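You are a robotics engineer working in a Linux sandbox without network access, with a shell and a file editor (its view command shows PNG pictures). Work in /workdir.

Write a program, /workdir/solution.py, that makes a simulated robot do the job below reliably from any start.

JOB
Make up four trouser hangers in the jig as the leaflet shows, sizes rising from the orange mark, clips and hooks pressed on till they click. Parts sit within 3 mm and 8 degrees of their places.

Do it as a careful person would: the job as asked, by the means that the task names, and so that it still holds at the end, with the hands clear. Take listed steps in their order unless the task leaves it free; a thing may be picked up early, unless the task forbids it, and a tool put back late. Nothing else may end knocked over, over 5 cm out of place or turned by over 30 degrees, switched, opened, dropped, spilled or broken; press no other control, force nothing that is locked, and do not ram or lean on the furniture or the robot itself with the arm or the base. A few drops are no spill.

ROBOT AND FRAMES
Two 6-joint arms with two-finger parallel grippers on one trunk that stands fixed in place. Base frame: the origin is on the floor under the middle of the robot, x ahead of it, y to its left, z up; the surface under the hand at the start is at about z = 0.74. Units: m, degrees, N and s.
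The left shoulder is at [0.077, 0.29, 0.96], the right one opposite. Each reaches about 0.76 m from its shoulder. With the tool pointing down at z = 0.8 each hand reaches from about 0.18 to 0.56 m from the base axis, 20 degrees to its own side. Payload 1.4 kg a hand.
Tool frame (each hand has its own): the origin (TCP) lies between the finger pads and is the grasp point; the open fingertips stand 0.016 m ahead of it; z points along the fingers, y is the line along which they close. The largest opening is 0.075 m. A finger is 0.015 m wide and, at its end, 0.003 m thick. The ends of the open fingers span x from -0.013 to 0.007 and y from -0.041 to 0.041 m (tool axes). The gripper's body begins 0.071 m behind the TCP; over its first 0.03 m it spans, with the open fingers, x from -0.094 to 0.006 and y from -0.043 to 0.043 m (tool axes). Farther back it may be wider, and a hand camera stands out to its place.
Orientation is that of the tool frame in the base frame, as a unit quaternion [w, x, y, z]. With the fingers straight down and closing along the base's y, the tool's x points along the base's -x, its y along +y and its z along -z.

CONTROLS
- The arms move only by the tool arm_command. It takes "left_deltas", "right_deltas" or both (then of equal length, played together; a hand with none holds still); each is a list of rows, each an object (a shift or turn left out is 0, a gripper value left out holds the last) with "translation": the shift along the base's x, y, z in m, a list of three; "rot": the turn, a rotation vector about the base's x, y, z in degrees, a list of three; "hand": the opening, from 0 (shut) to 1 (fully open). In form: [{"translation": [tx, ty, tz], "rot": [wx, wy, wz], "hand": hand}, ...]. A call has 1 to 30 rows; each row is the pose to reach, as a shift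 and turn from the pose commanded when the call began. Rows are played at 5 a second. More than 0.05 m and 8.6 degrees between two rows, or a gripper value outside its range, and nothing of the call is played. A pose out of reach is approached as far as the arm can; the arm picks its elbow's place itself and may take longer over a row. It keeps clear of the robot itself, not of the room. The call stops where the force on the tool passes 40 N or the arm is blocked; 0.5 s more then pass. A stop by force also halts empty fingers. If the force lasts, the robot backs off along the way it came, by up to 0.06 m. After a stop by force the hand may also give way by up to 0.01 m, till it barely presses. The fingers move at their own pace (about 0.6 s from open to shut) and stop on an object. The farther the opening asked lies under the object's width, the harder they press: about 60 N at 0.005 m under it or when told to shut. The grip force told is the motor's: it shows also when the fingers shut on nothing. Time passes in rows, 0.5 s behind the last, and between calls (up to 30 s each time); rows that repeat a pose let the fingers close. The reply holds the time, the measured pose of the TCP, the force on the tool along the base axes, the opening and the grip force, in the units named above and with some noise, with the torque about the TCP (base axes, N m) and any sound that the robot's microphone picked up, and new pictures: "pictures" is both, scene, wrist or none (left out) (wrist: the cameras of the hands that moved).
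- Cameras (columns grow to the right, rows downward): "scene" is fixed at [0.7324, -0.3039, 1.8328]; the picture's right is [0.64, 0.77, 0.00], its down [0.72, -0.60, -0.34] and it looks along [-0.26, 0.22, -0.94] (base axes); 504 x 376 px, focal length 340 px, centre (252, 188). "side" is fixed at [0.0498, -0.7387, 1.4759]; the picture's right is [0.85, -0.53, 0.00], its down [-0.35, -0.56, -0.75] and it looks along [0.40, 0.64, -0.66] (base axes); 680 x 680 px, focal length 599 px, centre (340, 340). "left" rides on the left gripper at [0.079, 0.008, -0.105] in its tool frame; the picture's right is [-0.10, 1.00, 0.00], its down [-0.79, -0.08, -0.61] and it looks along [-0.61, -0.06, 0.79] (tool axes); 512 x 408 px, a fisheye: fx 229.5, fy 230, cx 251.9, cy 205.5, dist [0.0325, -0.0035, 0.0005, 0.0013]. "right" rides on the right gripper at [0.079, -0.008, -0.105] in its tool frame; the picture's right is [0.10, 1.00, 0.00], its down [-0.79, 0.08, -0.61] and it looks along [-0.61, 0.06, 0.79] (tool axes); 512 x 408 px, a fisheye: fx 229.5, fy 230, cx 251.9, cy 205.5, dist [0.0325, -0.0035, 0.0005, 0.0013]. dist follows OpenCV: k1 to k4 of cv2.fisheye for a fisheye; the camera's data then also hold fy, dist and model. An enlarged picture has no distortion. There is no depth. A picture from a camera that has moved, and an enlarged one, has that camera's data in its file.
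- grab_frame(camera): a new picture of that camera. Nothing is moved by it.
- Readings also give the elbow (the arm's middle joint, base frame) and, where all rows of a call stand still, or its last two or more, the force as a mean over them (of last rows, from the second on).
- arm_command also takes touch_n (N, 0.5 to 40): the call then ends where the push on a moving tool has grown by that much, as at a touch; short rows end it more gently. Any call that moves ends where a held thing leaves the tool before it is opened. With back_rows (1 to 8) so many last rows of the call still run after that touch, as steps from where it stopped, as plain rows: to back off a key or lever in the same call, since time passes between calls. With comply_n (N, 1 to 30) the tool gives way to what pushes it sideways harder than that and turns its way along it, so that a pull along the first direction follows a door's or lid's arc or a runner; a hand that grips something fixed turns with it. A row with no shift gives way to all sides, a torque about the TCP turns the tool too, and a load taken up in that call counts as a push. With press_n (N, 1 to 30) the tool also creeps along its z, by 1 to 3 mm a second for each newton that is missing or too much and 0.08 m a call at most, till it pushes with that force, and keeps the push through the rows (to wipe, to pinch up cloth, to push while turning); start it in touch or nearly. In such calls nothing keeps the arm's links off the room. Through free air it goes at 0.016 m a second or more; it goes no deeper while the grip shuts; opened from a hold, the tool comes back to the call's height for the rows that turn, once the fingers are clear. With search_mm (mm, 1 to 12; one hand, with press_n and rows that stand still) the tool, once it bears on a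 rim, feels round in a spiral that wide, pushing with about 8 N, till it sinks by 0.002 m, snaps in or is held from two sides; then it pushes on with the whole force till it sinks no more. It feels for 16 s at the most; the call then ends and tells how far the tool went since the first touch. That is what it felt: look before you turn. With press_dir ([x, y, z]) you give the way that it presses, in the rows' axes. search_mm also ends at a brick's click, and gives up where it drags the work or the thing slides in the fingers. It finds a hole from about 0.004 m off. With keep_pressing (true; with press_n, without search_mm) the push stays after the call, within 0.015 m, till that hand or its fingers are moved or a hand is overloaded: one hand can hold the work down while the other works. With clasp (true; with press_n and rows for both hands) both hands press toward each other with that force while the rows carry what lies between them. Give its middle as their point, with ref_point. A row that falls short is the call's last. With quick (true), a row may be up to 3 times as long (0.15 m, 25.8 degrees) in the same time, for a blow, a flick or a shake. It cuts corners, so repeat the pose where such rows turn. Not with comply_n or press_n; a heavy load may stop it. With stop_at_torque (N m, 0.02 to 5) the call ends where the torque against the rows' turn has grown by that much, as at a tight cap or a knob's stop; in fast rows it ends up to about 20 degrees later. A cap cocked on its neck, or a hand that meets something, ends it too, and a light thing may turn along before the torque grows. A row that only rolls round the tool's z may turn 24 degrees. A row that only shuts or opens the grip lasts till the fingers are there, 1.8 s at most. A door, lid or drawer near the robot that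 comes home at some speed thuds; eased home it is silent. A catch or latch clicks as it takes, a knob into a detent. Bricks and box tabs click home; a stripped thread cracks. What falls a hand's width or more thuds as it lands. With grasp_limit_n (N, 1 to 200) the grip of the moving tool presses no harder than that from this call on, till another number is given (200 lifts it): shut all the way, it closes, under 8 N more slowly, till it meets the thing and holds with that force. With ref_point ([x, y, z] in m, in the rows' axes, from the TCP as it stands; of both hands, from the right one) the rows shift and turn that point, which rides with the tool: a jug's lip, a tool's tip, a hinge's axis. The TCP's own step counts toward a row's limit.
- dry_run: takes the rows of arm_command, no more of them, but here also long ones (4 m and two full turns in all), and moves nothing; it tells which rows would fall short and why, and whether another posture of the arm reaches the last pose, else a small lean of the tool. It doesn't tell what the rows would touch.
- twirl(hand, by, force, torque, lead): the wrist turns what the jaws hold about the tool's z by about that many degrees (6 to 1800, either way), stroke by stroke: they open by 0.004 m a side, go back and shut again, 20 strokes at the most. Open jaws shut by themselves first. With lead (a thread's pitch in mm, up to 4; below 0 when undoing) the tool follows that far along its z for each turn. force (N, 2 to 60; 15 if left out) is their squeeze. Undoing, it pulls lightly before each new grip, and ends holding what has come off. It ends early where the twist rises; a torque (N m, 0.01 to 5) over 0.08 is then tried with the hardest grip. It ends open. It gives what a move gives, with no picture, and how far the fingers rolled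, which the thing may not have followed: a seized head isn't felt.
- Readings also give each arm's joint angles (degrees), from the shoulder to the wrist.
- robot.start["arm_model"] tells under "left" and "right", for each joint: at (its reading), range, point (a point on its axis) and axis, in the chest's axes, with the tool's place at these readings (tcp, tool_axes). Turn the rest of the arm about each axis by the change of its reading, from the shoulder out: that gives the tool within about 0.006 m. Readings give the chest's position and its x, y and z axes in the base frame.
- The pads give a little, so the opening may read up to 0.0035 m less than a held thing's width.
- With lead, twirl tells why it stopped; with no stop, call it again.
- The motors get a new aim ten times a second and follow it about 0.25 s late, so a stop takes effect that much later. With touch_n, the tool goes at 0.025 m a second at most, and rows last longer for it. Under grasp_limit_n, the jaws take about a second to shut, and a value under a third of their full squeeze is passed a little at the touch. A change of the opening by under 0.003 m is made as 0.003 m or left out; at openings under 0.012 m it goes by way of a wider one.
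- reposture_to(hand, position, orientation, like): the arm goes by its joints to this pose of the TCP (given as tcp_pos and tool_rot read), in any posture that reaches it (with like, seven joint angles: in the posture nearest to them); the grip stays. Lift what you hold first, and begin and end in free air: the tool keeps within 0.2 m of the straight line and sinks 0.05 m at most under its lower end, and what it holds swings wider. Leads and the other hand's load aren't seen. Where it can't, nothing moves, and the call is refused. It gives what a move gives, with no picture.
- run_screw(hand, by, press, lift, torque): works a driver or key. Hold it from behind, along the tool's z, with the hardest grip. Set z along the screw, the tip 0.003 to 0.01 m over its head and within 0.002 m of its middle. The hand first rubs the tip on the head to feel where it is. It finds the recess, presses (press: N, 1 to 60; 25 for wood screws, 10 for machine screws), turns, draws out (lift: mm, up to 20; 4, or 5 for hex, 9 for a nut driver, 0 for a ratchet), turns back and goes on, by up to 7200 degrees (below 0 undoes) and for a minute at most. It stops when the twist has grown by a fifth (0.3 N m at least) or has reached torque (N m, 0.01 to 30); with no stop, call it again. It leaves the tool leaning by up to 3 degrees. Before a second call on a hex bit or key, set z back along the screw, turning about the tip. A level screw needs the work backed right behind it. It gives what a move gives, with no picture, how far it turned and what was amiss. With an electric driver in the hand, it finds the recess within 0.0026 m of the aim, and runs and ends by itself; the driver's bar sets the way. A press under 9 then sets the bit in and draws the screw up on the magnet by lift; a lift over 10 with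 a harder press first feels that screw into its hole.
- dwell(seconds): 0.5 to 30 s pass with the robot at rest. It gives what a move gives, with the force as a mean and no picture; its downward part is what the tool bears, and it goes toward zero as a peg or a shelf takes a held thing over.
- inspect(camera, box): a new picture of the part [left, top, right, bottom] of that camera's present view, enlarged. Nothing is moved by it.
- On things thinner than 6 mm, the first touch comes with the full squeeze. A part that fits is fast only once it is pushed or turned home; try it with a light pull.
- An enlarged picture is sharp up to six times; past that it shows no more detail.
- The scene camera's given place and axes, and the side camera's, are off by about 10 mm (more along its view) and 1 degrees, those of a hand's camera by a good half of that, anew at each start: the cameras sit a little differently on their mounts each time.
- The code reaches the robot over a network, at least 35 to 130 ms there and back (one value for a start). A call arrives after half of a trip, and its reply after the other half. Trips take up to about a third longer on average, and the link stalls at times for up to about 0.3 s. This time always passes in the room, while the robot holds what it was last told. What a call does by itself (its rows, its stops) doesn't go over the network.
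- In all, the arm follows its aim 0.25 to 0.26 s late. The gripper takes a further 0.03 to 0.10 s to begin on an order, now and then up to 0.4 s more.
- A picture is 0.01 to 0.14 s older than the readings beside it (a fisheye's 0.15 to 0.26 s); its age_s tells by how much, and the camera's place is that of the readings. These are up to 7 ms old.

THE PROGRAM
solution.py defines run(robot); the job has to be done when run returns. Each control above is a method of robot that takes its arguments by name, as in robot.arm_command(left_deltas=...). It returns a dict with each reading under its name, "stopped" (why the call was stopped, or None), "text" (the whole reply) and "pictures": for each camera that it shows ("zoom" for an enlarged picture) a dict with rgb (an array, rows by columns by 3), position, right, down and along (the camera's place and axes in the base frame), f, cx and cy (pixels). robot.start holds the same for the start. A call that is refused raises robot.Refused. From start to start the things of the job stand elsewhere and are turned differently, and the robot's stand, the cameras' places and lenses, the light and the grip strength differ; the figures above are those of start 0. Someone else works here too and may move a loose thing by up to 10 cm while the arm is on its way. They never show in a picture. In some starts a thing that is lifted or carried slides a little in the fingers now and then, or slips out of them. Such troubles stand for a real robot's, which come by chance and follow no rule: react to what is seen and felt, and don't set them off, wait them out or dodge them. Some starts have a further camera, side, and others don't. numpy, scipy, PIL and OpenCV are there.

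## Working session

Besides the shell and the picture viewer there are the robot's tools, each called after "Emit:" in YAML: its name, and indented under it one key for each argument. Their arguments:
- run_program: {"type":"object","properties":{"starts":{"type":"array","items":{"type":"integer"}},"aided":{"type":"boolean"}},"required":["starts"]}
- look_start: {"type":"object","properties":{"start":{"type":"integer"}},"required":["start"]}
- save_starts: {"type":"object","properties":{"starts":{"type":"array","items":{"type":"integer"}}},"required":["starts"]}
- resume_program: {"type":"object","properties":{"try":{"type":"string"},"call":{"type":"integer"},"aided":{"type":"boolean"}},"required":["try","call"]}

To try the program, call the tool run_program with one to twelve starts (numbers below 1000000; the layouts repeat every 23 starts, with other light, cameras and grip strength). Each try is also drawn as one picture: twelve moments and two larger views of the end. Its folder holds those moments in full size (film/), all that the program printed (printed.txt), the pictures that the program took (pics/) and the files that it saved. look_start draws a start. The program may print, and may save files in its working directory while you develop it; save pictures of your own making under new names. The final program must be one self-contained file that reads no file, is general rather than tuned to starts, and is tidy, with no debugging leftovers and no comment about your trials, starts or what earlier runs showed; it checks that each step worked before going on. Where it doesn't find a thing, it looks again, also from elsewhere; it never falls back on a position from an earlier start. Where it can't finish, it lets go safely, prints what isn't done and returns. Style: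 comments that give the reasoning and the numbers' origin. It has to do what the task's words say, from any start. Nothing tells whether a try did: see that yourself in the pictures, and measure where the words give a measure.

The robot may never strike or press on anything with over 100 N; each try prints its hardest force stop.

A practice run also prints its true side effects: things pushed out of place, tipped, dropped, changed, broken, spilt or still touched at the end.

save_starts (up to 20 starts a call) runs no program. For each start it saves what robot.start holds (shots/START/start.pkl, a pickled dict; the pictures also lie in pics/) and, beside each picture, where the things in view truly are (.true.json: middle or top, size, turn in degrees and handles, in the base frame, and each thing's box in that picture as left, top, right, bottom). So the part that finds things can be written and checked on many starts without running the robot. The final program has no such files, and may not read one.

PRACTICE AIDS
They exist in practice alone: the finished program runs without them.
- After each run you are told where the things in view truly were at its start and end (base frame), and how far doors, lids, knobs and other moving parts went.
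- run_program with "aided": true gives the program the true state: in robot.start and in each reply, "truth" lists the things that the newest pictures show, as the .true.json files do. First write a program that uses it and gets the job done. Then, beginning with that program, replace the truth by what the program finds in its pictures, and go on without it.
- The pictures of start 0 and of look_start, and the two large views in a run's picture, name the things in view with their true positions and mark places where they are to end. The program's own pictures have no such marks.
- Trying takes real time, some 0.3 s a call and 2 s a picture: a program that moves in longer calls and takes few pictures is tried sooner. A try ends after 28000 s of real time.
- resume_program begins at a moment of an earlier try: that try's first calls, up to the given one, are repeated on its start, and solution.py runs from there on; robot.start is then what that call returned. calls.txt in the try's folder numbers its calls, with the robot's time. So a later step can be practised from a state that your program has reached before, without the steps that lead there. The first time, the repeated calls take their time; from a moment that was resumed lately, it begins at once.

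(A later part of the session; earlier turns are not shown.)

```bash
cd /workdir && cat src/kin.py src/fit.py
```

```text
import math
import numpy as np
import cv2
from scipy.spatial.transform import Rotation

def rot(v):
    return cv2.Rodrigues(np.asarray(v, float))[0]
def rotvec(R):
    return Rotation.from_matrix(R).as_rotvec()
def rx(a):
    c, s = math.cos(a), math.sin(a)
    return np.array([[1, 0, 0], [0, c, -s], [0, s, c]])
def ry(a):
    c, s = math.cos(a), math.sin(a)
    return np.array([[c, 0, s], [0, 1, 0], [-s, 0, c]])
def rz(a):
    c, s = math.cos(a), math.sin(a)
    return np.array([[c, -s, 0], [s, c, 0], [0, 0, 1]])
def pose(R=None, p=(0, 0, 0)):
    T = np.eye(4)
    if R is not None:
        T[:3, :3] = R
    T[:3, 3] = p
    return T
def inv(T):
    return pose(T[:3, :3].T, -T[:3, :3].T @ T[:3, 3])
def apply(T, P):
    return np.asarray(P) @ T[:3, :3].T + T[:3, 3]
DEG = math.pi / 180
BASE = {'left': np.array([0.06, 0.3, 0.96]), 'right': np.array([0.06, -0.3, 0.96])}
LOW = np.array([-140, -88, 17, -88, -88, -118]) * DEG
HIGH = np.array([140, 118, 175, 88, 88, 118]) * DEG
def joints_of(side, a):
    s = -1 if side == 'left' else 1
    return np.array([s * a[0], a[1], a[3], a[4], s * (a[5] - 90), s * a[6]]) * DEG
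def chain(side, q):
    R1 = rz(q[0]); p2 = BASE[side] + R1 @ [0.02, 0, 0]
    p3 = p2 + R1 @ ry(q[1]) @ [0, 0, 0.264]
    p4 = p3 + R1 @ ry(q[1] + q[2]) @ [-0.06, 0, 0.245]
    R4 = R1 @ ry(q[1] + q[2] + q[3])
    p5 = p4 + R4 @ [0, 0, 0.074]
    R = R4 @ rx(q[4]) @ rz(q[5])
    return (np.array([BASE[side], p2, p3, p4, p5, p5]),
            np.array([R1[:, 2], R1[:, 1], R1[:, 1], R1[:, 1], R4[:, 0], R[:, 2]]),
            pose(R, p5 + R @ [0.044, 0, 0.1663]))
def fk(side, q):
    return chain(side, q)[2]
def ik(side, T):
    w = T[:3, 3] - T[:3, :3] @ [0.044, 0, 0.1663] - BASE[side]
    head = math.atan2(w[1], w[0])
    M = rz(-head) @ T[:3, :3]
    a = math.asin(max(-1, min(1, -M[1, 2])))
    pitch = math.atan2(M[0, 2], M[2, 2]) % (2 * math.pi)
    b = math.atan2(M[1, 0], M[1, 1])
    r = math.hypot(w[0], w[1]) - 0.02 - 0.074 * math.sin(pitch)
    z = w[2] - 0.074 * math.cos(pitch)
    l1, l2 = 0.264, math.hypot(0.06, 0.245)
    c = (r * r + z * z - l1 * l1 - l2 * l2) / (2 * l1 * l2)
    if abs(c) > 1:
        return None
    e = math.acos(c)
    q1 = math.atan2(r, z) - math.atan2(l2 * math.sin(e), l1 + l2 * c)
    q2 = e + math.atan2(0.06, 0.245)
    return np.array([head, q1, q2, pitch - q1 - q2, a, b])
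DOWN = np.diag([-1.0, 1, -1])
def leeway(q):
    """How far a posture is from the nearest joint limit, in degrees. A nearly straight elbow counts a quarter."""
    return min(((q - LOW) * [1, 1, 0.25, 1, 1, 1]).min(), (HIGH - q).min()) / DEG
def unit(v):
    return np.asarray(v) / (np.linalg.norm(v) + 1e-12)
def shifted(T, by):
    return pose(T[:3, :3], T[:3, 3] + by)
def turned(T, R, about):
    return pose(R, about - R @ about) @ T
UP = np.array([0.0, 0, 1])

# ---------------------------------------------------------------- shapes
from scipy.spatial import ConvexHull, cKDTree
from scipy.linalg import block_diag
from scipy.spatial.distance import cdist


def box(x, y, z):
    return [(a, b, c) for a in x for b in y for c in z]


def lathe(profile, sides=24, at=(0, 0)):
    turn = np.arange(sides) * 2 * math.pi / sides
    return [(at[0] + r * math.cos(a), at[1] + r * math.sin(a), z) for r, z in profile for a in turn]


class Shape:
    """A rigid thing as a union of convex pieces (corner lists in mm), with points along its edges."""

    def __init__(self, pieces, step=1.0):
        self.pieces = [np.asarray(p, float) / 1000 for p in pieces]
        planes, rows = [], []
        for k, corners in enumerate(self.pieces):
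            hull = ConvexHull(corners)
            eq = hull.equations
            planes.append(eq[np.unique(eq.round(5) + 0.0, axis=0, return_index=True)[1]])
            for i, m in np.ndindex(hull.neighbors.shape):
                j = hull.neighbors[i, m]
                if i < j and eq[i, :3] @ eq[j, :3] < 0.9995:
                    a, b = corners[np.delete(hull.simplices[i], m)]
                    length = np.linalg.norm(b - a)
                    n = max(1, round(length * 1000 / step))
                    rows += [(*(a + (b - a) * (t + 0.5) / n), *((b - a) / length), *eq[i, :3], *eq[j, :3], k)
                             for t in range(n)]
        most = max(map(len, planes))
        self.planes = np.array([np.vstack([p] + [p[:1]] * (most - len(p))) for p in planes])
        self.corners = np.vstack(self.pieces)
        self.lows = np.array([p.min(0) for p in self.pieces])
        self.highs = np.array([p.max(0) for p in self.pieces])
        # Where another piece covers one of an edge's two faces it is a joint and shows nothing.
        rows = np.array(rows)
        aside = 2e-4 * (rows[:, 6:9] - rows[:, 9:12])
        rows = rows[~(self.holds(rows[:, :3] + aside) | self.holds(rows[:, :3] - aside))]
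        self.points, self.along, self.owner = rows[:, :3], rows[:, 3:6], rows[:, 12].astype(int)
        self.faces = rows[:, 6:12].reshape(-1, 2, 3)
        self.sharp = (self.faces[:, 0] * self.faces[:, 1]).sum(1) < 0.72

    def holds(self, points):
        inside = np.zeros(len(points), bool)
        for planes in self.planes:
            inside |= (points @ planes[:, :3].T + planes[:, 3]).max(1) < -1e-6
        return inside

    def first_hit(self, eye, points, shrink=0.0):
        """Where each ray from the eye first meets the shape (1: at its point, inf: never)."""
        rays = points - eye
        rays = np.where(np.abs(rays) < 1e-9, 1e-9, rays)
        a = (self.lows - eye)[None] / rays[:, None]
        b = (self.highs - eye)[None] / rays[:, None]
        ray, piece = np.nonzero(np.minimum(a, b).max(2) <= np.maximum(a, b).min(2))
        room = (-(self.planes[..., :3] @ eye + self.planes[..., 3]) - shrink)[piece]
        rate = np.einsum('nfk,nk->nf', self.planes[piece, :, :3], rays[ray])
        rate = np.where(np.abs(rate) < 1e-12, 1e-12, rate)
        enter = np.where(rate < 0, room / rate, -np.inf).max(1)
        leave = np.where(rate > 0, room / rate, np.inf).min(1)
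        hit = (enter < leave) & (enter > 0)
        first = np.full(len(points), np.inf)
        np.minimum.at(first, ray[hit], enter[hit])
        return first


# ---------------------------------------------------------------- fitting shapes to pictures
class Thing:
    """A shape (or a camera) at a pose T, with the covariance of a shift and a turn in world axes."""

    def __init__(self, shape, T, cov=None):
        self.shape, self.T = shape, T
        self.cov = np.zeros((6, 6)) if cov is None else cov


def spread(mm, degrees, axes=np.eye(3)):
    """A pose covariance from standard deviations along and about the given axes."""
    A = block_diag(axes * np.asarray(mm) / 1000, axes * np.asarray(degrees) * DEG)
    return A @ A.T


def nudged(T, d):
    return pose(rot(d[3:]) @ T[:3, :3], T[:3, 3] + d[:3])


class View(Thing):
    """An enlarged picture: a pinhole camera whose pixel centres lie at half coordinates."""

    def __init__(self, picture, T, cov=None):
        super().__init__(None, T, cov)
        self.f, self.centre = picture['f'], np.array([picture['cx'], picture['cy']]) - 0.5
        self.raw = np.asarray(picture['rgb'], np.float32)
        self.rgb = cv2.GaussianBlur(self.raw, (0, 0), 0.9)
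        self.size = np.array(self.rgb.shape[1::-1])
        self.dx = cv2.Sobel(self.rgb, -1, 1, 0, scale=1 / 8)
        self.dy = cv2.Sobel(self.rgb, -1, 0, 1, scale=1 / 8)
        self.grain = float(np.median(np.abs(self.dx.mean(2)))) + 0.05
        self.screens = []

    def project(self, points):
        c = apply(inv(self.T), points)
        return self.centre + self.f * c[..., :2] / np.maximum(c[..., 2:], 1e-4)

    def ray(self, pixels):
        flat = (np.asarray(pixels, float) - self.centre) / self.f
        return np.concatenate([flat, np.ones(flat.shape[:-1] + (1,))], -1) @ self.T[:3, :3].T

    def inside(self, pixels, margin=3):
        return np.all((pixels > margin) & (pixels < self.size - 1 - margin), -1)

    def sample(self, image, pixels):
        pixels = np.asarray(pixels, np.float32)
        if pixels.ndim == 2:
            return self.sample(image, pixels[None])[0]
        return cv2.remap(image, pixels[..., 0], pixels[..., 1], cv2.INTER_LINEAR, borderMode=cv2.BORDER_REPLICATE)

    def hidden(self, points, but=None):
        out = np.zeros(len(points), bool)
        for screen in self.screens:
            if screen is not but:
                back = inv(screen.T)
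                out |= screen.shape.first_hit(apply(back, self.T[:3, 3]), apply(back, points), 3e-4) < 0.995
        return out

    def edges(self, thing, most):
        """Visible edge points of a thing: place, outward normal of the sight plane, is it outline."""
        s, eye = thing.shape, apply(inv(thing.T), self.T[:3, 3])
        facing = np.einsum('esk,ek->es', s.faces, eye - s.points) > 0
        ids = np.nonzero((facing[:, 0] != facing[:, 1]) | (facing.all(1) & s.sharp))[0]
        ids = ids[self.inside(self.project(apply(thing.T, s.points[ids])))]
        ids = thinned(ids, 2 * most)
        sight = s.points[ids] - eye
        far = np.linalg.norm(sight, axis=1)
        out = np.cross(s.along[ids], sight)
        across = np.linalg.norm(out, axis=1) + 1e-12
        out *= (np.where((out * s.faces[ids].sum(1)).sum(1) < 0, -1, 1) / across)[:, None]
        points = apply(thing.T, s.points[ids])
        seen = (s.first_hit(eye, s.points[ids], 5e-5) > 1 - 3e-4 / far) & (across > 0.3 * far)
        keep = thinned(np.nonzero(seen & ~self.hidden(points, thing))[0], most)
        outline = np.isinf(s.first_hit(eye, s.points[ids[keep]] + 4e-4 * out[keep]))
        return points[keep], out[keep] @ thing.T[:3, :3].T, outline, ids[keep]

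    def steps_across(self, pixels, normals, reach, outline, likeness, keep=6):
        """The strongest colour steps along each normal: their offsets in pixels, and weights 0..1."""
        offsets = np.arange(-reach - 3, reach + 4)
        line = pixels[:, None] + offsets[None, :, None] * normals[:, None]
        dx, dy, rgb = (self.sample(image, line) for image in (self.dx, self.dy, self.rgb))
        nx, ny = normals[:, 0, None, None], normals[:, 1, None, None]
        across = np.sqrt(((dx * nx + dy * ny) ** 2).mean(2))
        along = ((dy * nx - dx * ny) ** 2).mean(2)[:, 3:-3]
        a, b, c = across[:, 2:-4], across[:, 3:-3], across[:, 4:-2]
        # A real edge is a narrow peak; a shadow's soft border is as steep three pixels off.
        narrow = np.maximum(b - 0.7 * np.minimum(across[:, :-6], across[:, 6:]), 0) ** 2
        floor = (4 * self.grain + 0.012 * rgb[:, 3:-3].mean(2)) ** 2
        weight = narrow / (narrow + floor) * (b * b / (b * b + along + 1e-9)) ** 5
        weight *= (b >= a) & (b > c) & self.inside(line[:, 3:-3], 1)
        if likeness:
            like = likeness(rgb[:, 1:-5], rgb[:, 5:-1])
            weight *= np.where(outline[:, None], like, 0.6)
        place = offsets[3:-3] + np.clip(0.5 * (a - c) / np.minimum(a - 2 * b + c, -1e-6), -0.5, 0.5)
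        best = np.argsort(-weight, 1)[:, :keep]
        return np.take_along_axis(place, best, 1), np.take_along_axis(weight, best, 1)


def thinned(ids, most):
    return ids if len(ids) <= most else ids[np.linspace(0, len(ids) - 1, most).astype(int)]


class Fit:
    """A Kalman filter over the poses of some things and cameras, fed with edges in pictures."""

    DRAWS = np.random.default_rng(0).normal(size=(1500, 6)) * np.linspace(0, 1, 1500)[:, None] ** 0.2 * 1.4

    def __init__(self, *things):
        self.things = list(things)
        self.cov = block_diag(*(t.cov for t in things))

    def observe(self, view, thing, likeness=None, need=0.35, most=260):
        """Match the thing's edges in the view. Gives the share found; under `need` nothing changes."""
        before = [t.T for t in self.things]
        state, quality = np.zeros(len(self.cov)), 0.0
        slots = [self.things.index(t) if t in self.things else None for t in (view, thing)]
        for attempt in range(3):
            points, out, outline, ids = view.edges(thing, most)
            if len(points) < 12:
                quality = 0.0
                break
            depth = (points - view.T[:3, 3]) @ view.T[:3, 2]
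            normals = out @ view.T[:3, :2]
            flat = np.linalg.norm(normals, axis=1)
            scale = view.f / depth / flat
            J = np.zeros((len(points), len(state)))
            for slot, t, sign in zip(slots, (view, thing), (-1, 1)):
                if slot is not None:
                    J[:, 6 * slot:6 * slot + 6] = sign * scale[:, None] * np.hstack([out, np.cross(points - t.T[:3, 3], out)])
            # Only six directions of the state move this thing in this view: work in those, whitened.
            values, vectors = np.linalg.eigh(self.cov)
            root = vectors * np.sqrt(np.maximum(values, 0))
            basis = root @ np.linalg.svd(J @ root, full_matrices=False)[2][:6].T
            A = J @ basis
            doubt = np.percentile(np.linalg.norm(A, axis=1), 85)
            sigma = math.hypot(0.7, 1.5e-4 * np.median(scale))
            reach = int(np.clip(3 * doubt if attempt == 0 else 0, 4 * sigma + 3, 90))
            place, weight = view.steps_across(view.project(points), normals / flat[:, None], reach, outline,
                                              likeness, 3 + reach // 8)
            place = place + (J @ state)[:, None]
            share = min(1.0, 40 / len(points))
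            if attempt == 0:
                blur = max(sigma, doubt / 3)
                tries = self.best_draws(A, place, weight, blur, share, reach)
                blurs = np.geomspace(blur, sigma, 9)
            else:
                tries = np.linalg.lstsq(A, J @ state, rcond=1e-9)[0][None]
                blurs = np.geomspace(2 * sigma, sigma, 5)
            z, found, trust = self.settle(tries, A, place, weight, blurs, share)
            moved = np.abs(A @ z - J @ state).max()
            state, quality = basis @ z, float(found[outline].mean() if outline.sum() > 11 else found.mean())
            for k, t in enumerate(self.things):
                t.T = nudged(before[k], state[6 * k:6 * k + 6])
            if moved < 2 and (attempt or reach < 12):
                break
        if quality < need:
            for t, T in zip(self.things, before):
                t.T = T
            return quality
        left = np.linalg.inv(np.eye(6) + A.T @ (A * trust[:, None]))
        self.cov = self.cov - basis @ (np.eye(6) - left) @ basis.T
        self.surprise = float(z @ z)
        self.count = len(points)
        for k, t in enumerate(self.things):
            t.cov = self.cov[6 * k:6 * k + 6, 6 * k:6 * k + 6]
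        return quality

    def best_draws(self, A, place, weight, blur, share, reach):
        """Of many poses drawn from the prior, those whose edges lie best on the picture's."""
        grid = np.arange(-reach - 1, reach + 2)
        table = np.log(0.15 + (weight[..., None] * np.exp(-0.5 * ((grid - place[..., None]) / blur) ** 2)).max(1))
        cells = np.clip(np.rint(self.DRAWS @ A.T).astype(int) + reach + 1, 0, len(grid) - 1)
        score = share * table[np.arange(len(A)), cells].sum(1) - 0.25 * (self.DRAWS ** 2).sum(1)
        return self.DRAWS[np.r_[0, np.argsort(-score)[:19]]]

    @staticmethod
    def settle(tries, A, place, weight, blurs, share):
        """Soft matching with a shrinking tolerance from each try; gives the best outcome."""
        for blur in [*blurs, blurs[-1], blurs[-1]]:
            near = weight * np.exp(-0.5 * ((place - (tries @ A.T)[..., None]) / (1.3 * blur)) ** 2)
            total = near.sum(2) + 1e-9
            trust = share * total / (total + 0.15) / blur ** 2
            H = np.eye(6) + (A.T * trust[:, None]) @ A
            tries = np.linalg.solve(H, ((trust * (near * place).sum(2) / total) @ A)[..., None])[..., 0]
        found = near.max(2)
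        k = np.argmax(share * np.log(0.15 + found).sum(1) - 0.5 * (tries ** 2).sum(1))
        return tries[k], found[k], trust[k]
```

```bash
cd /workdir && cat src/parts.py src/arm.py
```

```text
# ---------------------------------------------------------------- the parts, in mm
def jig_pieces():
    pieces = [box((-115, 115), (-130, 130), (0, 4)), box((-115.2, -101), (-70, 70), (0, 4.3))]
    gaps = [-118.85, -90, -30, 30, 90, 118.85]
    for s in (-1, 1):
        pieces.append(box((-115, 115), (s * 110, s * 130), (4, 41)))
        pieces.append([(x, s * y, z) for x in (-115, 115)
                       for y, z in ((120.6, 41), (130, 41), (130, 52), (122.7, 52), (120.6, 48.6))])
        pieces += [box((a + 3.85, b - 3.85), (s * 110, s * 120.6), (41, 48.6))
                   + box((a + 5.85, b - 5.85), (s * 110, s * 120.6), (52,)) for a, b in zip(gaps, gaps[1:])]
    return pieces


SOCKETS = [(95, 187 + 66 * k) for k in range(4)]
PEGS = [(x, -190 - 62 * k) for x in (-55, -135) for k in range(4)]


def board_pieces():
    """The board that the jig is fixed to, with its holders for hooks, clips and bars."""
    return ([box((-190, 150), (-430, 430), (-10, 0))]
            + [lathe([(r, 0), (r, z)], 16, at) for at in SOCKETS for r, z in ((7.8, 15.7), (2.6, 16))]
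            + [box((x - 3, x + 3), (y - 12, y + 12), (0, 18)) for x, y in PEGS]
            + [box((x + s * 4.5, x + s * 9.5), (y - 5.5, y + 5.5), (0, 10))
               for x in range(-145, 12, 52) for y in (245, 335) for s in (-1, 1)])


def bar_pieces(sides=24):
    bumps = [[(x, s * at + y, z) for x in (-3.2, 3.2) for y, z in ((-3.2, 17.8), (0, 23), (3.2, 17.8))]
             for s in (-1, 1) for at in (65, 93)]
    return [box((-3.25, 3.25), (-119.8, 119.8), (0.2, 17.8)), lathe([(10, 4), (10, 22)], sides),
            lathe([(5.9, 22), (5.9, 38)], sides), lathe([(2.55, 37), (2.55, 38.25)], 12)] + bumps


def clip_pieces():
    pieces = [box((-8.1, 8.1), (-11, 11), (41, 45))]
    for s in (-1, 1):
        for profile in (((6, 0), (8.1, 0), (8.1, 41), (4, 41), (4, 4.4)), ((4.6, 45), (8.1, 45), (9.5, 55.7), (6.9, 56))):
            pieces.append([(s * x, y, z) for y in (-11, 11) for x, z in profile])
        pieces.append(box((s * 8.1, s * 8.7), (-4, 4), (20, 44)))
    return pieces


def marker_pieces(sides=24):
    return [lathe([(11, 0), (11, 16)], sides), lathe([(6.4, -0.25), (6.4, 16.25)], sides)]


LOOP_Z, LOOP_R = 71.7, 20.3
WIRE = np.array([(0, 29.5), (0, 45)] + [(-LOOP_R * math.cos(a), LOOP_Z + LOOP_R * math.sin(a))
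                                        for a in np.linspace(-71, 199, 15) * DEG])


def hook_pieces(sides=24):
    runs = np.diff(WIRE, axis=0)
    runs /= np.linalg.norm(runs, axis=1)[:, None]
    mitres = np.vstack([runs[:1], runs]) + np.vstack([runs, runs[-1:]])
    mitres *= 2 / (mitres * mitres).sum(1)[:, None]
    rings = [[(a, y + b * v, z - b * u) for a, b, _ in lathe([(2, 0)], sides // 2)]
             for (y, z), (u, v) in zip(WIRE, mitres)]
    return [lathe([(1.2, 0), (2, 1.2), (2, 12)], sides // 2), lathe([(7.5, 12), (7.5, 26), (4, 29.5)], sides)] + \
        [a + b for a, b in zip(rings, rings[1:])]


def finger_pieces(s):
    """The finger on side s of the tool, with its pad in the plane y = 0."""
    levels = [box((back, 7), (s * inner, s * outer), (z,)) for z, back, inner, outer in (
        (14.5, -5.5, 0, 2.9), (-11.4, -26.9, 0.5, 7.5), (-37.8, -51.4, 2.5, 17.9), (-53, -98, 3.5, 23), (-71, -98, 4, 24))]
    return [a + b for a, b in zip(levels, levels[1:])]


JIG, BAR, CLIP, MARKER, HOOK = (Shape(jig_pieces() + board_pieces(), 2.5), Shape(bar_pieces()), Shape(clip_pieces(), 0.8),
                                Shape(marker_pieces(), 0.7), Shape(hook_pieces()))
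FINGERS = [Shape(finger_pieces(s)) for s in (-1, 1)]
PALM = Shape([box((-97, 7), (-44, 44), (-90, -64))], 6)

# ---------------------------------------------------------------- cameras and arms
def camera_pose(picture):
    u, _, v = np.linalg.svd(np.array([picture['right'], picture['down'], picture['along']]).T)
    return pose(u @ v, picture['position'])


def pose_error(A, B):
    """The shift and turn that take pose B to pose A."""
    return np.r_[A[:3, 3] - B[:3, 3], rotvec(A[:3, :3] @ B[:3, :3].T)]


class Link:
    """The robot, with its newest readings."""

    def __init__(self, robot):
        self.robot, self.read = robot, dict(robot.start)

    def call(self, name, **arguments):
        reply = getattr(self.robot, name)(**arguments)
        self.read.update(reply)
        return reply

    def enlarge(self, camera, T, points, margin):
        """A picture of the points and a margin round them, from the camera thought to be at T."""
        lens = self.lenses[camera]
        c = apply(inv(T), np.atleast_2d(points))
        far = np.linalg.norm(c, axis=1)[:, None]
        sideways = np.cross(c, [0, 1, 0]) / far
        c = np.vstack([c + s * margin * d for s in (-1, 1) for d in (sideways, np.cross(c, sideways) / far)])
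        if 'dist' in lens:
            r = np.hypot(c[:, 0], c[:, 1]) + 1e-9
            angle = np.minimum(np.arctan2(r, c[:, 2]), 62 * DEG)
            flat = c[:, :2] * (angle * (1 + lens['dist'][0] * angle ** 2) / r)[:, None]
        else:
            flat = c[:, :2] / c[:, 2:]
        pixels = flat * lens['f'] + [lens['cx'], lens['cy']]
        size = np.array(lens['rgb'].shape[1::-1])
        low = np.clip(np.floor(pixels.min(0)), 0, size - 30)
        high = np.clip(np.ceil(pixels.max(0)), low + 30, size)
        return self.call('inspect', camera=camera, box=[int(v) for v in (*low, *high)])['pictures']['zoom']


class Arm:
    STIFFNESS = np.array([330, 435, 370, 14, 14, 14])
    # Unknowns: camera shift and turn on its mount, joint zeros, sag of four joints, shift of the base.
    DOUBT = np.r_[[0.005] * 3, [0.4 * DEG] * 3, np.array([1.5, 1, 1, 2.5, 2.5, 3]) * DEG,
                  np.array([0.06, 0.15, 0.3, 0.3]) * DEG, 0.02, 0.02, 0.003, 0.15 * DEG, 0.15 * DEG]

    def __init__(self, link, side):
        self.link, self.side = link, side
        self.errors, self.errors_cov = np.zeros(len(self.DOUBT)), np.diag(self.DOUBT ** 2)
        self.nominal_mount = inv(self.reading()[1]) @ camera_pose(link.lenses[side])
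        self.opening = 0.075

    def get(self, name):
        return self.link.read[f'{self.side}_{name}']

    def reading(self):
        """Joint angles and tool pose as read. The position is told more finely than the angles."""
        q = joints_of(self.side, self.get('joint angles'))
        return q, pose(fk(self.side, q)[:3, :3], self.get('tcp_pos'))

    def bent(self, q, errors):
        """How far the joints truly are from their readings: a zero error, and sag under the links' weight."""
        points, axes, T = chain(self.side, q)
        centres = np.array([*(points[1:4] + points[2:5]) / 2, apply(T, [-0.044, 0, -0.11])])
        weights = -9.81 * np.array([1.5, 1.0, 0.5, 1.1])
        levers = np.array([weights[j:] @ (centres[j:] - points[j + 1]) for j in range(4)])
        torques = axes[1:5, 0] * levers[:, 1] - axes[1:5, 1] * levers[:, 0]
        return errors[6:12] + np.r_[0, errors[12:16] * torques, 0]

    def footing(self, errors):
        return pose(rot([*errors[19:], 0]), BASE[self.side] + errors[16:19]) @ pose(None, -BASE[self.side])

    def true_pose(self, q, errors=None):
        errors = self.errors if errors is None else errors
        return self.footing(errors) @ fk(self.side, q + self.bent(q, errors))

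    def tool(self, errors=None):
        q, T = self.reading()
        true = self.true_pose(q, errors)
        true[:3, 3] += T[:3, 3] - fk(self.side, q)[:3, 3]
        return true

    def mount(self, errors=None):
        return nudged(self.nominal_mount, (self.errors if errors is None else errors)[:6])

    def camera(self, errors=None):
        return self.tool(errors) @ self.mount(errors)

    def posture(self, T, least=3):
        """Roughly the readings at which the tool is at T; None unless it has that much leeway there."""
        q = ik(self.side, shifted(T, -self.errors[16:19]))
        if q is None or leeway(q - self.errors[6:12]) < least:
            return None
        return q - self.errors[6:12]

    def joints_for(self, T):
        """The readings at which the tool truly is at T; None if out of reach."""
        true = ik(self.side, inv(self.footing(self.errors)) @ T)
        if true is None:
            return None
        q = true - self.bent(true - self.errors[6:12], self.errors)
        return q if leeway(q) > -1 else None

    def slope(self, predict, errors):
        here = predict(errors)
        return np.array([pose_error(predict(errors + d), here) for d in 1e-4 * np.eye(len(errors))]).T / 1e-4

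    def learn(self, predict, seen, cov):
        """Kalman update of the arm's errors from one measured pose."""
        errors = self.errors
        for _ in range(2):
            H = self.slope(predict, errors)
            gain = self.errors_cov @ H.T @ np.linalg.inv(H @ self.errors_cov @ H.T + cov)
            errors = self.errors + gain @ (pose_error(seen, predict(errors)) + H @ (errors - self.errors))
        self.errors, self.errors_cov = errors, self.errors_cov - gain @ H @ self.errors_cov

    def hand_things(self, T):
        half = self.get('finger_gap') / 2
        return [Thing(shape, T @ pose(None, (0, y, 0))) for shape, y in zip([*FINGERS, PALM], (-half, half, 0))]

    def look(self, points, margin, cov=None):
        T = self.camera()
        view = View(self.link.enlarge(self.side, T, points, margin), T, spread(1.0, 0.25) if cov is None else cov)
        view.screens = self.hand_things(self.tool())
        return view

    def send(self, poses, origin, opening=None, **options):
        """Play poses (as read) as rows, which count from the pose `origin`."""
        if opening is not None:
            self.opening = opening
        rows = []
        for T in poses:
            d = pose_error(T, origin)
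            rows.append({'translation': d[:3].tolist(), 'rot': (d[3:] / DEG).tolist()})
            if opening is not None:
                rows[-1]['hand'] = float(np.clip(opening / 0.075, 0, 1))
        return self.link.call('arm_command', **{self.side + '_deltas': rows}, **options)

    def follow(self, waypoints, pace=1.0, **options):
        """Go through joint readings, in rows of at most 36 mm and 7 degrees times `pace`, easing in and out."""
        q, origin = self.reading()
        fine = [origin]
        for goal in waypoints:
            n = int(np.abs(goal - q).max() / DEG) + 1
            fine += [fk(self.side, q + (goal - q) * (k + 1) / n) for k in range(n)]
            q = goal
        moves = np.array([pose_error(b, a) for a, b in zip(fine, fine[1:])])
        cost = np.maximum(np.linalg.norm(moves[:, :3], axis=1) / 0.036, np.linalg.norm(moves[:, 3:], axis=1) / (7 * DEG))
        total = np.r_[0, np.cumsum(cost + 1e-9)]
        n = int(total[-1] / pace) + (3 if total[-1] > 0.15 else 1)
        sizes = np.minimum(1, np.minimum(np.arange(n) + 1, np.arange(n)[::-1] + 0.6) / 2)
        poses = []
        for at in np.cumsum(sizes) / sizes.sum() * total[-1]:
            k = min(np.searchsorted(total, at) - 1, len(moves) - 1)
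            poses.append(nudged(fine[k], moves[k] * (at - total[k]) / (total[k + 1] - total[k])))
        for k in range(0, len(poses), 30):
            reply = self.send(poses[k:k + 30], origin, **options)
            origin = poses[k:k + 30][-1]
            if reply['stopped']:
                break
        return reply

    def line(self, T, pace=0.35, **options):
        """Take the tool straight to the true pose T."""
        here = self.tool()
        d = pose_error(T, here)
        n = int(max(np.linalg.norm(d[:3]) / 0.008, np.linalg.norm(d[3:]) / (3 * DEG))) + 1
        waypoints = [self.joints_for(nudged(here, d * (k + 1) / n)) for k in range(n)]
        return self.follow([q for q in waypoints if q is not None], pace, **options)

    def settle(self, T, within=0.0004):
        """Friction leaves the tool a millimetre or two off: send the rest until the readings agree."""
        goal = fk(self.side, self.joints_for(T))
        for k in range(8):
            now = self.reading()[1]
            d = pose_error(goal, now)
            if np.linalg.norm(d[:3]) < within and np.linalg.norm(d[3:]) < 0.7 * DEG:
                break
            self.send([nudged(now, d * np.repeat([0.9, 0.9 if np.linalg.norm(d[3:]) > 0.6 * DEG else 0], 3))], now)
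        return k

    def grip(self, opening, force=None, rows=1):
        now = self.reading()[1]
        self.send([now] * rows, now, opening, **({} if force is None else {'grasp_limit_n': force}))
        return self.get('finger_gap')

    def jacobian(self, q, point):
        points, axes, _ = chain(self.side, q)
        return np.cross(axes, point - points).T
```

```bash
cd /workdir && cat src/survey.py
```

```text
# ---------------------------------------------------------------- finding things from above
BOARD_TOP, TABLE_TOP = 0.749, 0.739


def ramp(value, zero, one):
    return np.clip((value - zero) / (one - zero), 0, 1)


def tints(rgb):
    """Log ratios red/green and green/blue, which light and shade leave alone."""
    logs = np.log(np.maximum(rgb, 0) + 6)
    return logs[..., 0] - logs[..., 1], logs[..., 1] - logs[..., 2]


def from_above(views, frame, half, pixel):
    """Pictures from one spot as a single one that looks straight down on a rectangle about `frame`.

    Rows run along the frame's x, columns along its y. Later pictures add detail to the first.
    """
    eye = apply(inv(frame), views[0].T[:3, 3])
    x, y = np.meshgrid(*(np.arange(-h, h, pixel) for h in half), indexing='ij')
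    ground = apply(frame, np.dstack([x, y, np.zeros_like(x)]))
    image = None
    for view in views:
        pixels = view.project(ground)
        rgb, shown = view.sample(view.raw, pixels).astype(np.float32), view.inside(pixels, 0)
        if image is None:
            first, image, covered = rgb, rgb.copy(), shown
        elif shown.any():
            # Each picture has its own exposure: give it the broad light of the first.
            light = [cv2.blur(a * shown[..., None], (45, 45)) + 1e-3 for a in (first, rgb)]
            image[shown] = (rgb * light[0] / light[1])[shown]
    picture = {'rgb': image, 'f': eye[2] / pixel, 'cx': (eye[1] + half[1]) / pixel + 0.5, 'cy': (eye[0] + half[0]) / pixel + 0.5}
    top = View(picture, frame @ pose(np.array([[0, 1, 0], [1, 0, 0], [0, 0, -1]]), eye))
    top.ground, top.pixel, top.covered = ground, pixel, covered
    return top


def spot_jig(view):
    """Likely poses of the jig, best first: an orange strip at the edge of a dark square."""
    top = from_above([view], pose(None, (0.45, 0, BOARD_TOP)), (0.4, 0.5), 0.002)
    redness, light = tints(top.rgb)[0] * top.covered, np.log(top.rgb[..., 0] + 6)
    u, v = np.meshgrid(*[np.arange(-190, 191, 2)] * 2, indexing='ij')
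    found = []
    for yaw in np.arange(-24, 25, 3) * DEG:
        x, y = u * math.cos(yaw) + v * math.sin(yaw), np.abs(v * math.cos(yaw) - u * math.sin(yaw))
        strip, square = np.maximum(np.abs(x + 108) - 7, y - 70), np.maximum(np.abs(x) - 115, y - 130)
        score = 0
        for image, weight, distance in ((redness, 1, strip), (light, -0.25, square)):
            inner, outer = distance < 0, (distance > 2) & (distance < 16)
            score += weight * cv2.filter2D(image, -1, (inner / inner.sum() - outer / outer.sum()).astype(np.float32))
        best = np.unravel_index(np.argmax(score), score.shape)
        found.append((score[best], pose(rz(yaw), top.ground[best])))
    return [T for _, T in sorted(found, key=lambda f: -f[0])]


def levelled(T, z):
    return pose(rz(math.atan2(T[1, 0], T[0, 0])), (*T[:2, 3], z))


def darker_inside(inside, outside):
    return 0.15 + 0.85 * ramp(np.log((outside[..., 0] + 6) / (inside[..., 0] + 6)), -0.1, 0.1)


def ground(jig, points):
    """The height of the table, the board or the jig's floor under each point."""
    local = apply(inv(jig), points)
    x, y = local[..., 0], np.abs(local[..., 1])
    return TABLE_TOP + 0.01 * ((np.abs(x + 0.02) < 0.17) & (y < 0.43)) + 0.004 * ((np.abs(x) < 0.115) & (y < 0.13))


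def colour_share(name, rgb):
    """How well colours, in which the table is grey, suit a part: 0 to 1."""
    rg, gb = tints(rgb)
    if name == 'yellow marker':
        return ramp(gb - 2.2 * np.abs(rg), 0.15, 0.4)
    if name == 'green marker':
        return ramp(-rg, 0.15, 0.35) * ramp(gb, 0, 0.15)
    if name == 'blue marker':
        return ramp(-rg, 0.15, 0.35) * ramp(-gb, 0.15, 0.3)
    if name == 'red marker':
        return ramp(rg - np.abs(gb), 0.15, 0.4)
    return ramp(np.abs(rg) + np.abs(gb), 0.6, 0.35)


def darkness(top, rgb):
    """How much darker each place is than the lightest of its surroundings, 0 to 1."""
    light = np.log(rgb[..., 0] + 6)
    size = round(0.045 / top.pixel)
    return ramp(cv2.morphologyEx(light, cv2.MORPH_CLOSE, np.ones((size, size), np.uint8)) - light, 0.25, 0.55)


def spread_out(features, count):
    """Indices of so many rows that lie far from each other."""
    chosen, gap = [], np.full(len(features), np.inf)
    for _ in range(count):
        chosen.append(int(np.argmax(gap)))
        gap = np.minimum(gap, np.linalg.norm(features - features[chosen[-1]], axis=1))
    return chosen


def stencil(shape, R, count=40):
    """A part lying as R says, from straight above: its pose, edge points, their normals' angles, inner points."""
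    corners = shape.corners @ R.T
    T = pose(R, -np.r_[(corners.min(0) + corners.max(0))[:2] / 2, corners[:, 2].min()])
    camera = View({'rgb': np.zeros((40, 40, 3)), 'f': 100, 'cx': 20, 'cy': 20}, pose(DOWN, (0.001, 0.002, 2)))
    points, out, outline, _ = camera.edges(Thing(shape, T), 600)
    angles = np.arctan2(out[:, 1], out[:, 0])
    pick = spread_out(np.c_[points[:, :2], 0.01 * np.cos(2 * angles), 0.01 * np.sin(2 * angles)], count)
    inner = (points - 0.0025 * out)[outline]
    return T, points[pick], angles[pick], inner[spread_out(inner[:, :2], 14)]


def candidates(top, kind, allowed, most):
    """The poses at which a part's stencil lies best on the edges and colours of a view from above."""
    def halved(image):
        return cv2.GaussianBlur(image.astype(np.float32), (0, 0), 1.5)[::2, ::2]

    rgb = top.rgb * top.balance
    colour = colour_share(kind.name, rgb) * (darkness(top, rgb) if kind.shape is CLIP else 1) * allowed
    xx, yy, xy = (halved((a * b).mean(2)) for a, b in ((top.dy, top.dy), (top.dx, top.dx), (top.dx, top.dy)))
    gate = halved(cv2.dilate(colour, np.ones((5, 5)))) / (xx + yy + halved(2 * top.grain + 0.008 * rgb[..., 1]) ** 2)
    layers = [gate * ((xx - yy) * math.cos(a) + 2 * xy * math.sin(a)) for a in np.arange(12) * math.pi / 6] + [halved(colour)]
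    step, (rows, columns), lifted = 2 * top.pixel, gate.shape, {}
    pad, eye = round(0.13 / step), top.T[:3, 3]

    def window(layer, point):
        """The layer, shifted so that a point of the stencil falls on the stencil's origin."""
        key = layer, round(point[2] / 0.006)
        if key not in lifted:
            shrink = 1 - key[1] * 0.006 / (eye[2] - BOARD_TOP)
            warp = np.c_[shrink * np.eye(2), (1 - shrink) * top.centre / 2 + pad]
            lifted[key] = cv2.warpAffine((layers[layer] * 100).astype(np.int16), warp, (columns + 2 * pad, rows + 2 * pad))
        r, c = pad + round(point[0] / step), pad + round(point[1] / step)
        return lifted[key][r:r + rows, c:c + columns]

    best, which, poses = np.zeros(gate.shape, np.float32), np.zeros(gate.shape, int), []
    for R, span in kind.rests:
        T, points, angles, inner = stencil(kind.shape, R)
        for yaw in np.arange(0, span * DEG, 0.004 / np.linalg.norm(points[:, :2], axis=1).max()):
            turn = rz(yaw)
            edges = sum(window(round((a + yaw) * 12 / math.pi) % 12, p) for a, p in zip(angles, points @ turn.T))
            score = edges.astype(np.float32) * sum(window(12, p) for p in inner @ turn.T) / (1e4 * len(points) * len(inner))
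            which[score > best] = len(poses)
            best = np.maximum(best, score)
            poses.append(pose(turn) @ T)
    peaks = np.argwhere((best == cv2.dilate(best, np.ones((7, 7)))) & (best > 0.1))
    peaks = sorted(map(tuple, peaks), key=lambda p: -best[p])[:most]
    axes = top.T[:3, :3] @ [[0, 1, 0], [1, 0, 0], [0, 0, -1]]
    return [(best[r, c], pose(axes, top.ground[2 * r, 2 * c]) @ poses[which[r, c]]) for r, c in peaks]


class Kind:
    def __init__(self, name, shape, count, centre, rests):
        self.name, self.shape, self.count, self.rests = name, shape, count, rests
        self.centre = np.array([0, 0, centre / 1000])


UPRIGHT, ON_FACE, ON_BACK, ON_SIDE = np.eye(3), ry(90 * DEG), ry(-90 * DEG), rx(90 * DEG)
BARS = Kind('bar', BAR, 4, 11, [(UPRIGHT, 180), (ON_FACE, 360)])
CLIPS = Kind('clip', CLIP, 8, 29, [(ON_FACE, 360), (ON_SIDE, 360)])
MARKERS = [Kind(f'{colour} marker', MARKER, 1, 8, [(UPRIGHT, 1), (ON_FACE, 180), (ry(35 * DEG), 360)])
           for colour in ('yellow', 'green', 'blue', 'red')]
HOOKS = Kind('hook', HOOK, 4, 38, [(ON_FACE, 360), (ON_BACK, 360)])
KINDS = [BARS, CLIPS, *MARKERS, HOOKS]


def table_balance(top, jig):
    """Channel gains that make the table just beside the board grey."""
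    local = apply(inv(jig), top.ground[::4, ::4])
    outside = np.maximum(np.abs(local[..., 0] + 0.02) - 0.17, np.abs(local[..., 1]) - 0.43)
    colours = top.rgb[::4, ::4][(outside > 0.01) & (outside < 0.035) & top.covered[::4, ::4]] + 1
    return np.median(colours[:, 1:2] / colours, axis=0)


def skin(pieces, spacing):
    """Points all over the faces of convex pieces, about so far apart."""
    points = []
    for corners in pieces:
        for triangle in corners[ConvexHull(corners).simplices]:
            sides = np.linalg.norm(np.roll(triangle, 1, 0) - np.roll(triangle, 2, 0), axis=1)
            a, b, c = np.roll(triangle, -np.argmax(sides), 0)
            u, v = np.meshgrid(*(np.linspace(0, 1, int(np.linalg.norm(p - a) / spacing * 1.3) + 2) for p in (b, c)))
            points.append(a + np.c_[u.ravel(), v.ravel()][(u + v).ravel() < 1.0001] @ [b - a, c - a])
    points = np.vstack([*pieces, *points])
    return points[np.unique(np.rint(points / spacing) @ [1, 1e4, 1e8], return_index=True)[1]]


for each in KINDS:
    each.skin = skin(each.shape.pieces, 0.0015)
    each.coarse = skin(each.shape.pieces, 0.004)


class Part(Thing):
    def __init__(self, kind, T, cov=None):
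        super().__init__(kind.shape, T, cov)
        self.kind = kind

    def centre(self):
        return apply(self.T, self.kind.centre)

    def doubt(self, mm, degrees, axes=np.eye(3)):
        """Set the covariance from a doubt about the centre's place and the turn about it."""
        lever = np.eye(6)
        lever[:3, 3:] = np.cross(np.eye(3), self.T[:3, 3] - self.centre()).T
        self.cov = lever @ spread(mm, degrees, axes) @ lever.T

    def let_rest(self, jig):
        """Tilt and lower the part as its weight would, on the ground under it."""
        centre = self.centre()
        points = apply(self.T, self.kind.coarse)
        slopes = np.linspace(-1, 1, 25) * np.abs(np.linspace(-1, 1, 25)) * 0.3
        slopes = np.array([(a, b) for a in slopes for b in slopes])
        lift = ((ground(jig, points) - points[:, 2]) - slopes @ (points - centre)[:, :2].T).max(1)
        k = np.argmin(lift + 0.001 * np.linalg.norm(slopes, axis=1))
        self.T = pose(rot([slopes[k, 1], -slopes[k, 0], 0]), centre + [0, 0, lift[k]]) @ pose(None, -centre) @ self.T

    def likeness(self, balance):
        if self.shape is CLIP:
            return darker_inside
        def like(inside, outside):
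            within, beyond = (colour_share(self.kind.name, rgb * balance) for rgb in (inside, outside))
            return 0.1 + 0.9 * (within * (1 - 0.7 * beyond) if self.shape is MARKER else ramp(within - beyond, -0.5, 0) * ramp(within, 0, 0.5))
        return like


def overlap(a, b):
    """The share of part a that, seen from above, lies on part b."""
    if np.linalg.norm(a.centre() - b.centre()) > 0.25:
        return 0
    tree = cKDTree(apply(b.T, b.kind.coarse)[:, :2])
    return np.mean(tree.query(apply(a.T, a.kind.coarse)[:, :2])[0] < 0.003)


def find_parts(top, jig, wanted, allowed):
    found = []
    for kind in wanted:
        for score, T in candidates(top, kind, allowed, 4 if kind.count == 1 else 30):
            part = Part(kind, T)
            seen = part.centre()
            part.let_rest(jig)
            sight = seen - top.T[:3, 3]
            part.T[:2, 3] += sight[:2] * (part.centre()[2] - seen[2]) / sight[2]
            part.doubt((2, 2, 1), (1, 1, 1) if kind is BARS else (4, 4, 3))
            part.q = Fit(part).observe(top, part, part.likeness(top.balance), need=0.2)
            part.s = score
            part.score = math.sqrt(score * part.q)
            found.append(part)
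    kept = []
    for part in sorted(found, key=lambda p: -p.score):
        if all(overlap(part, other) < 0.2 for other in kept):
            kept.append(part)
    return kept
```

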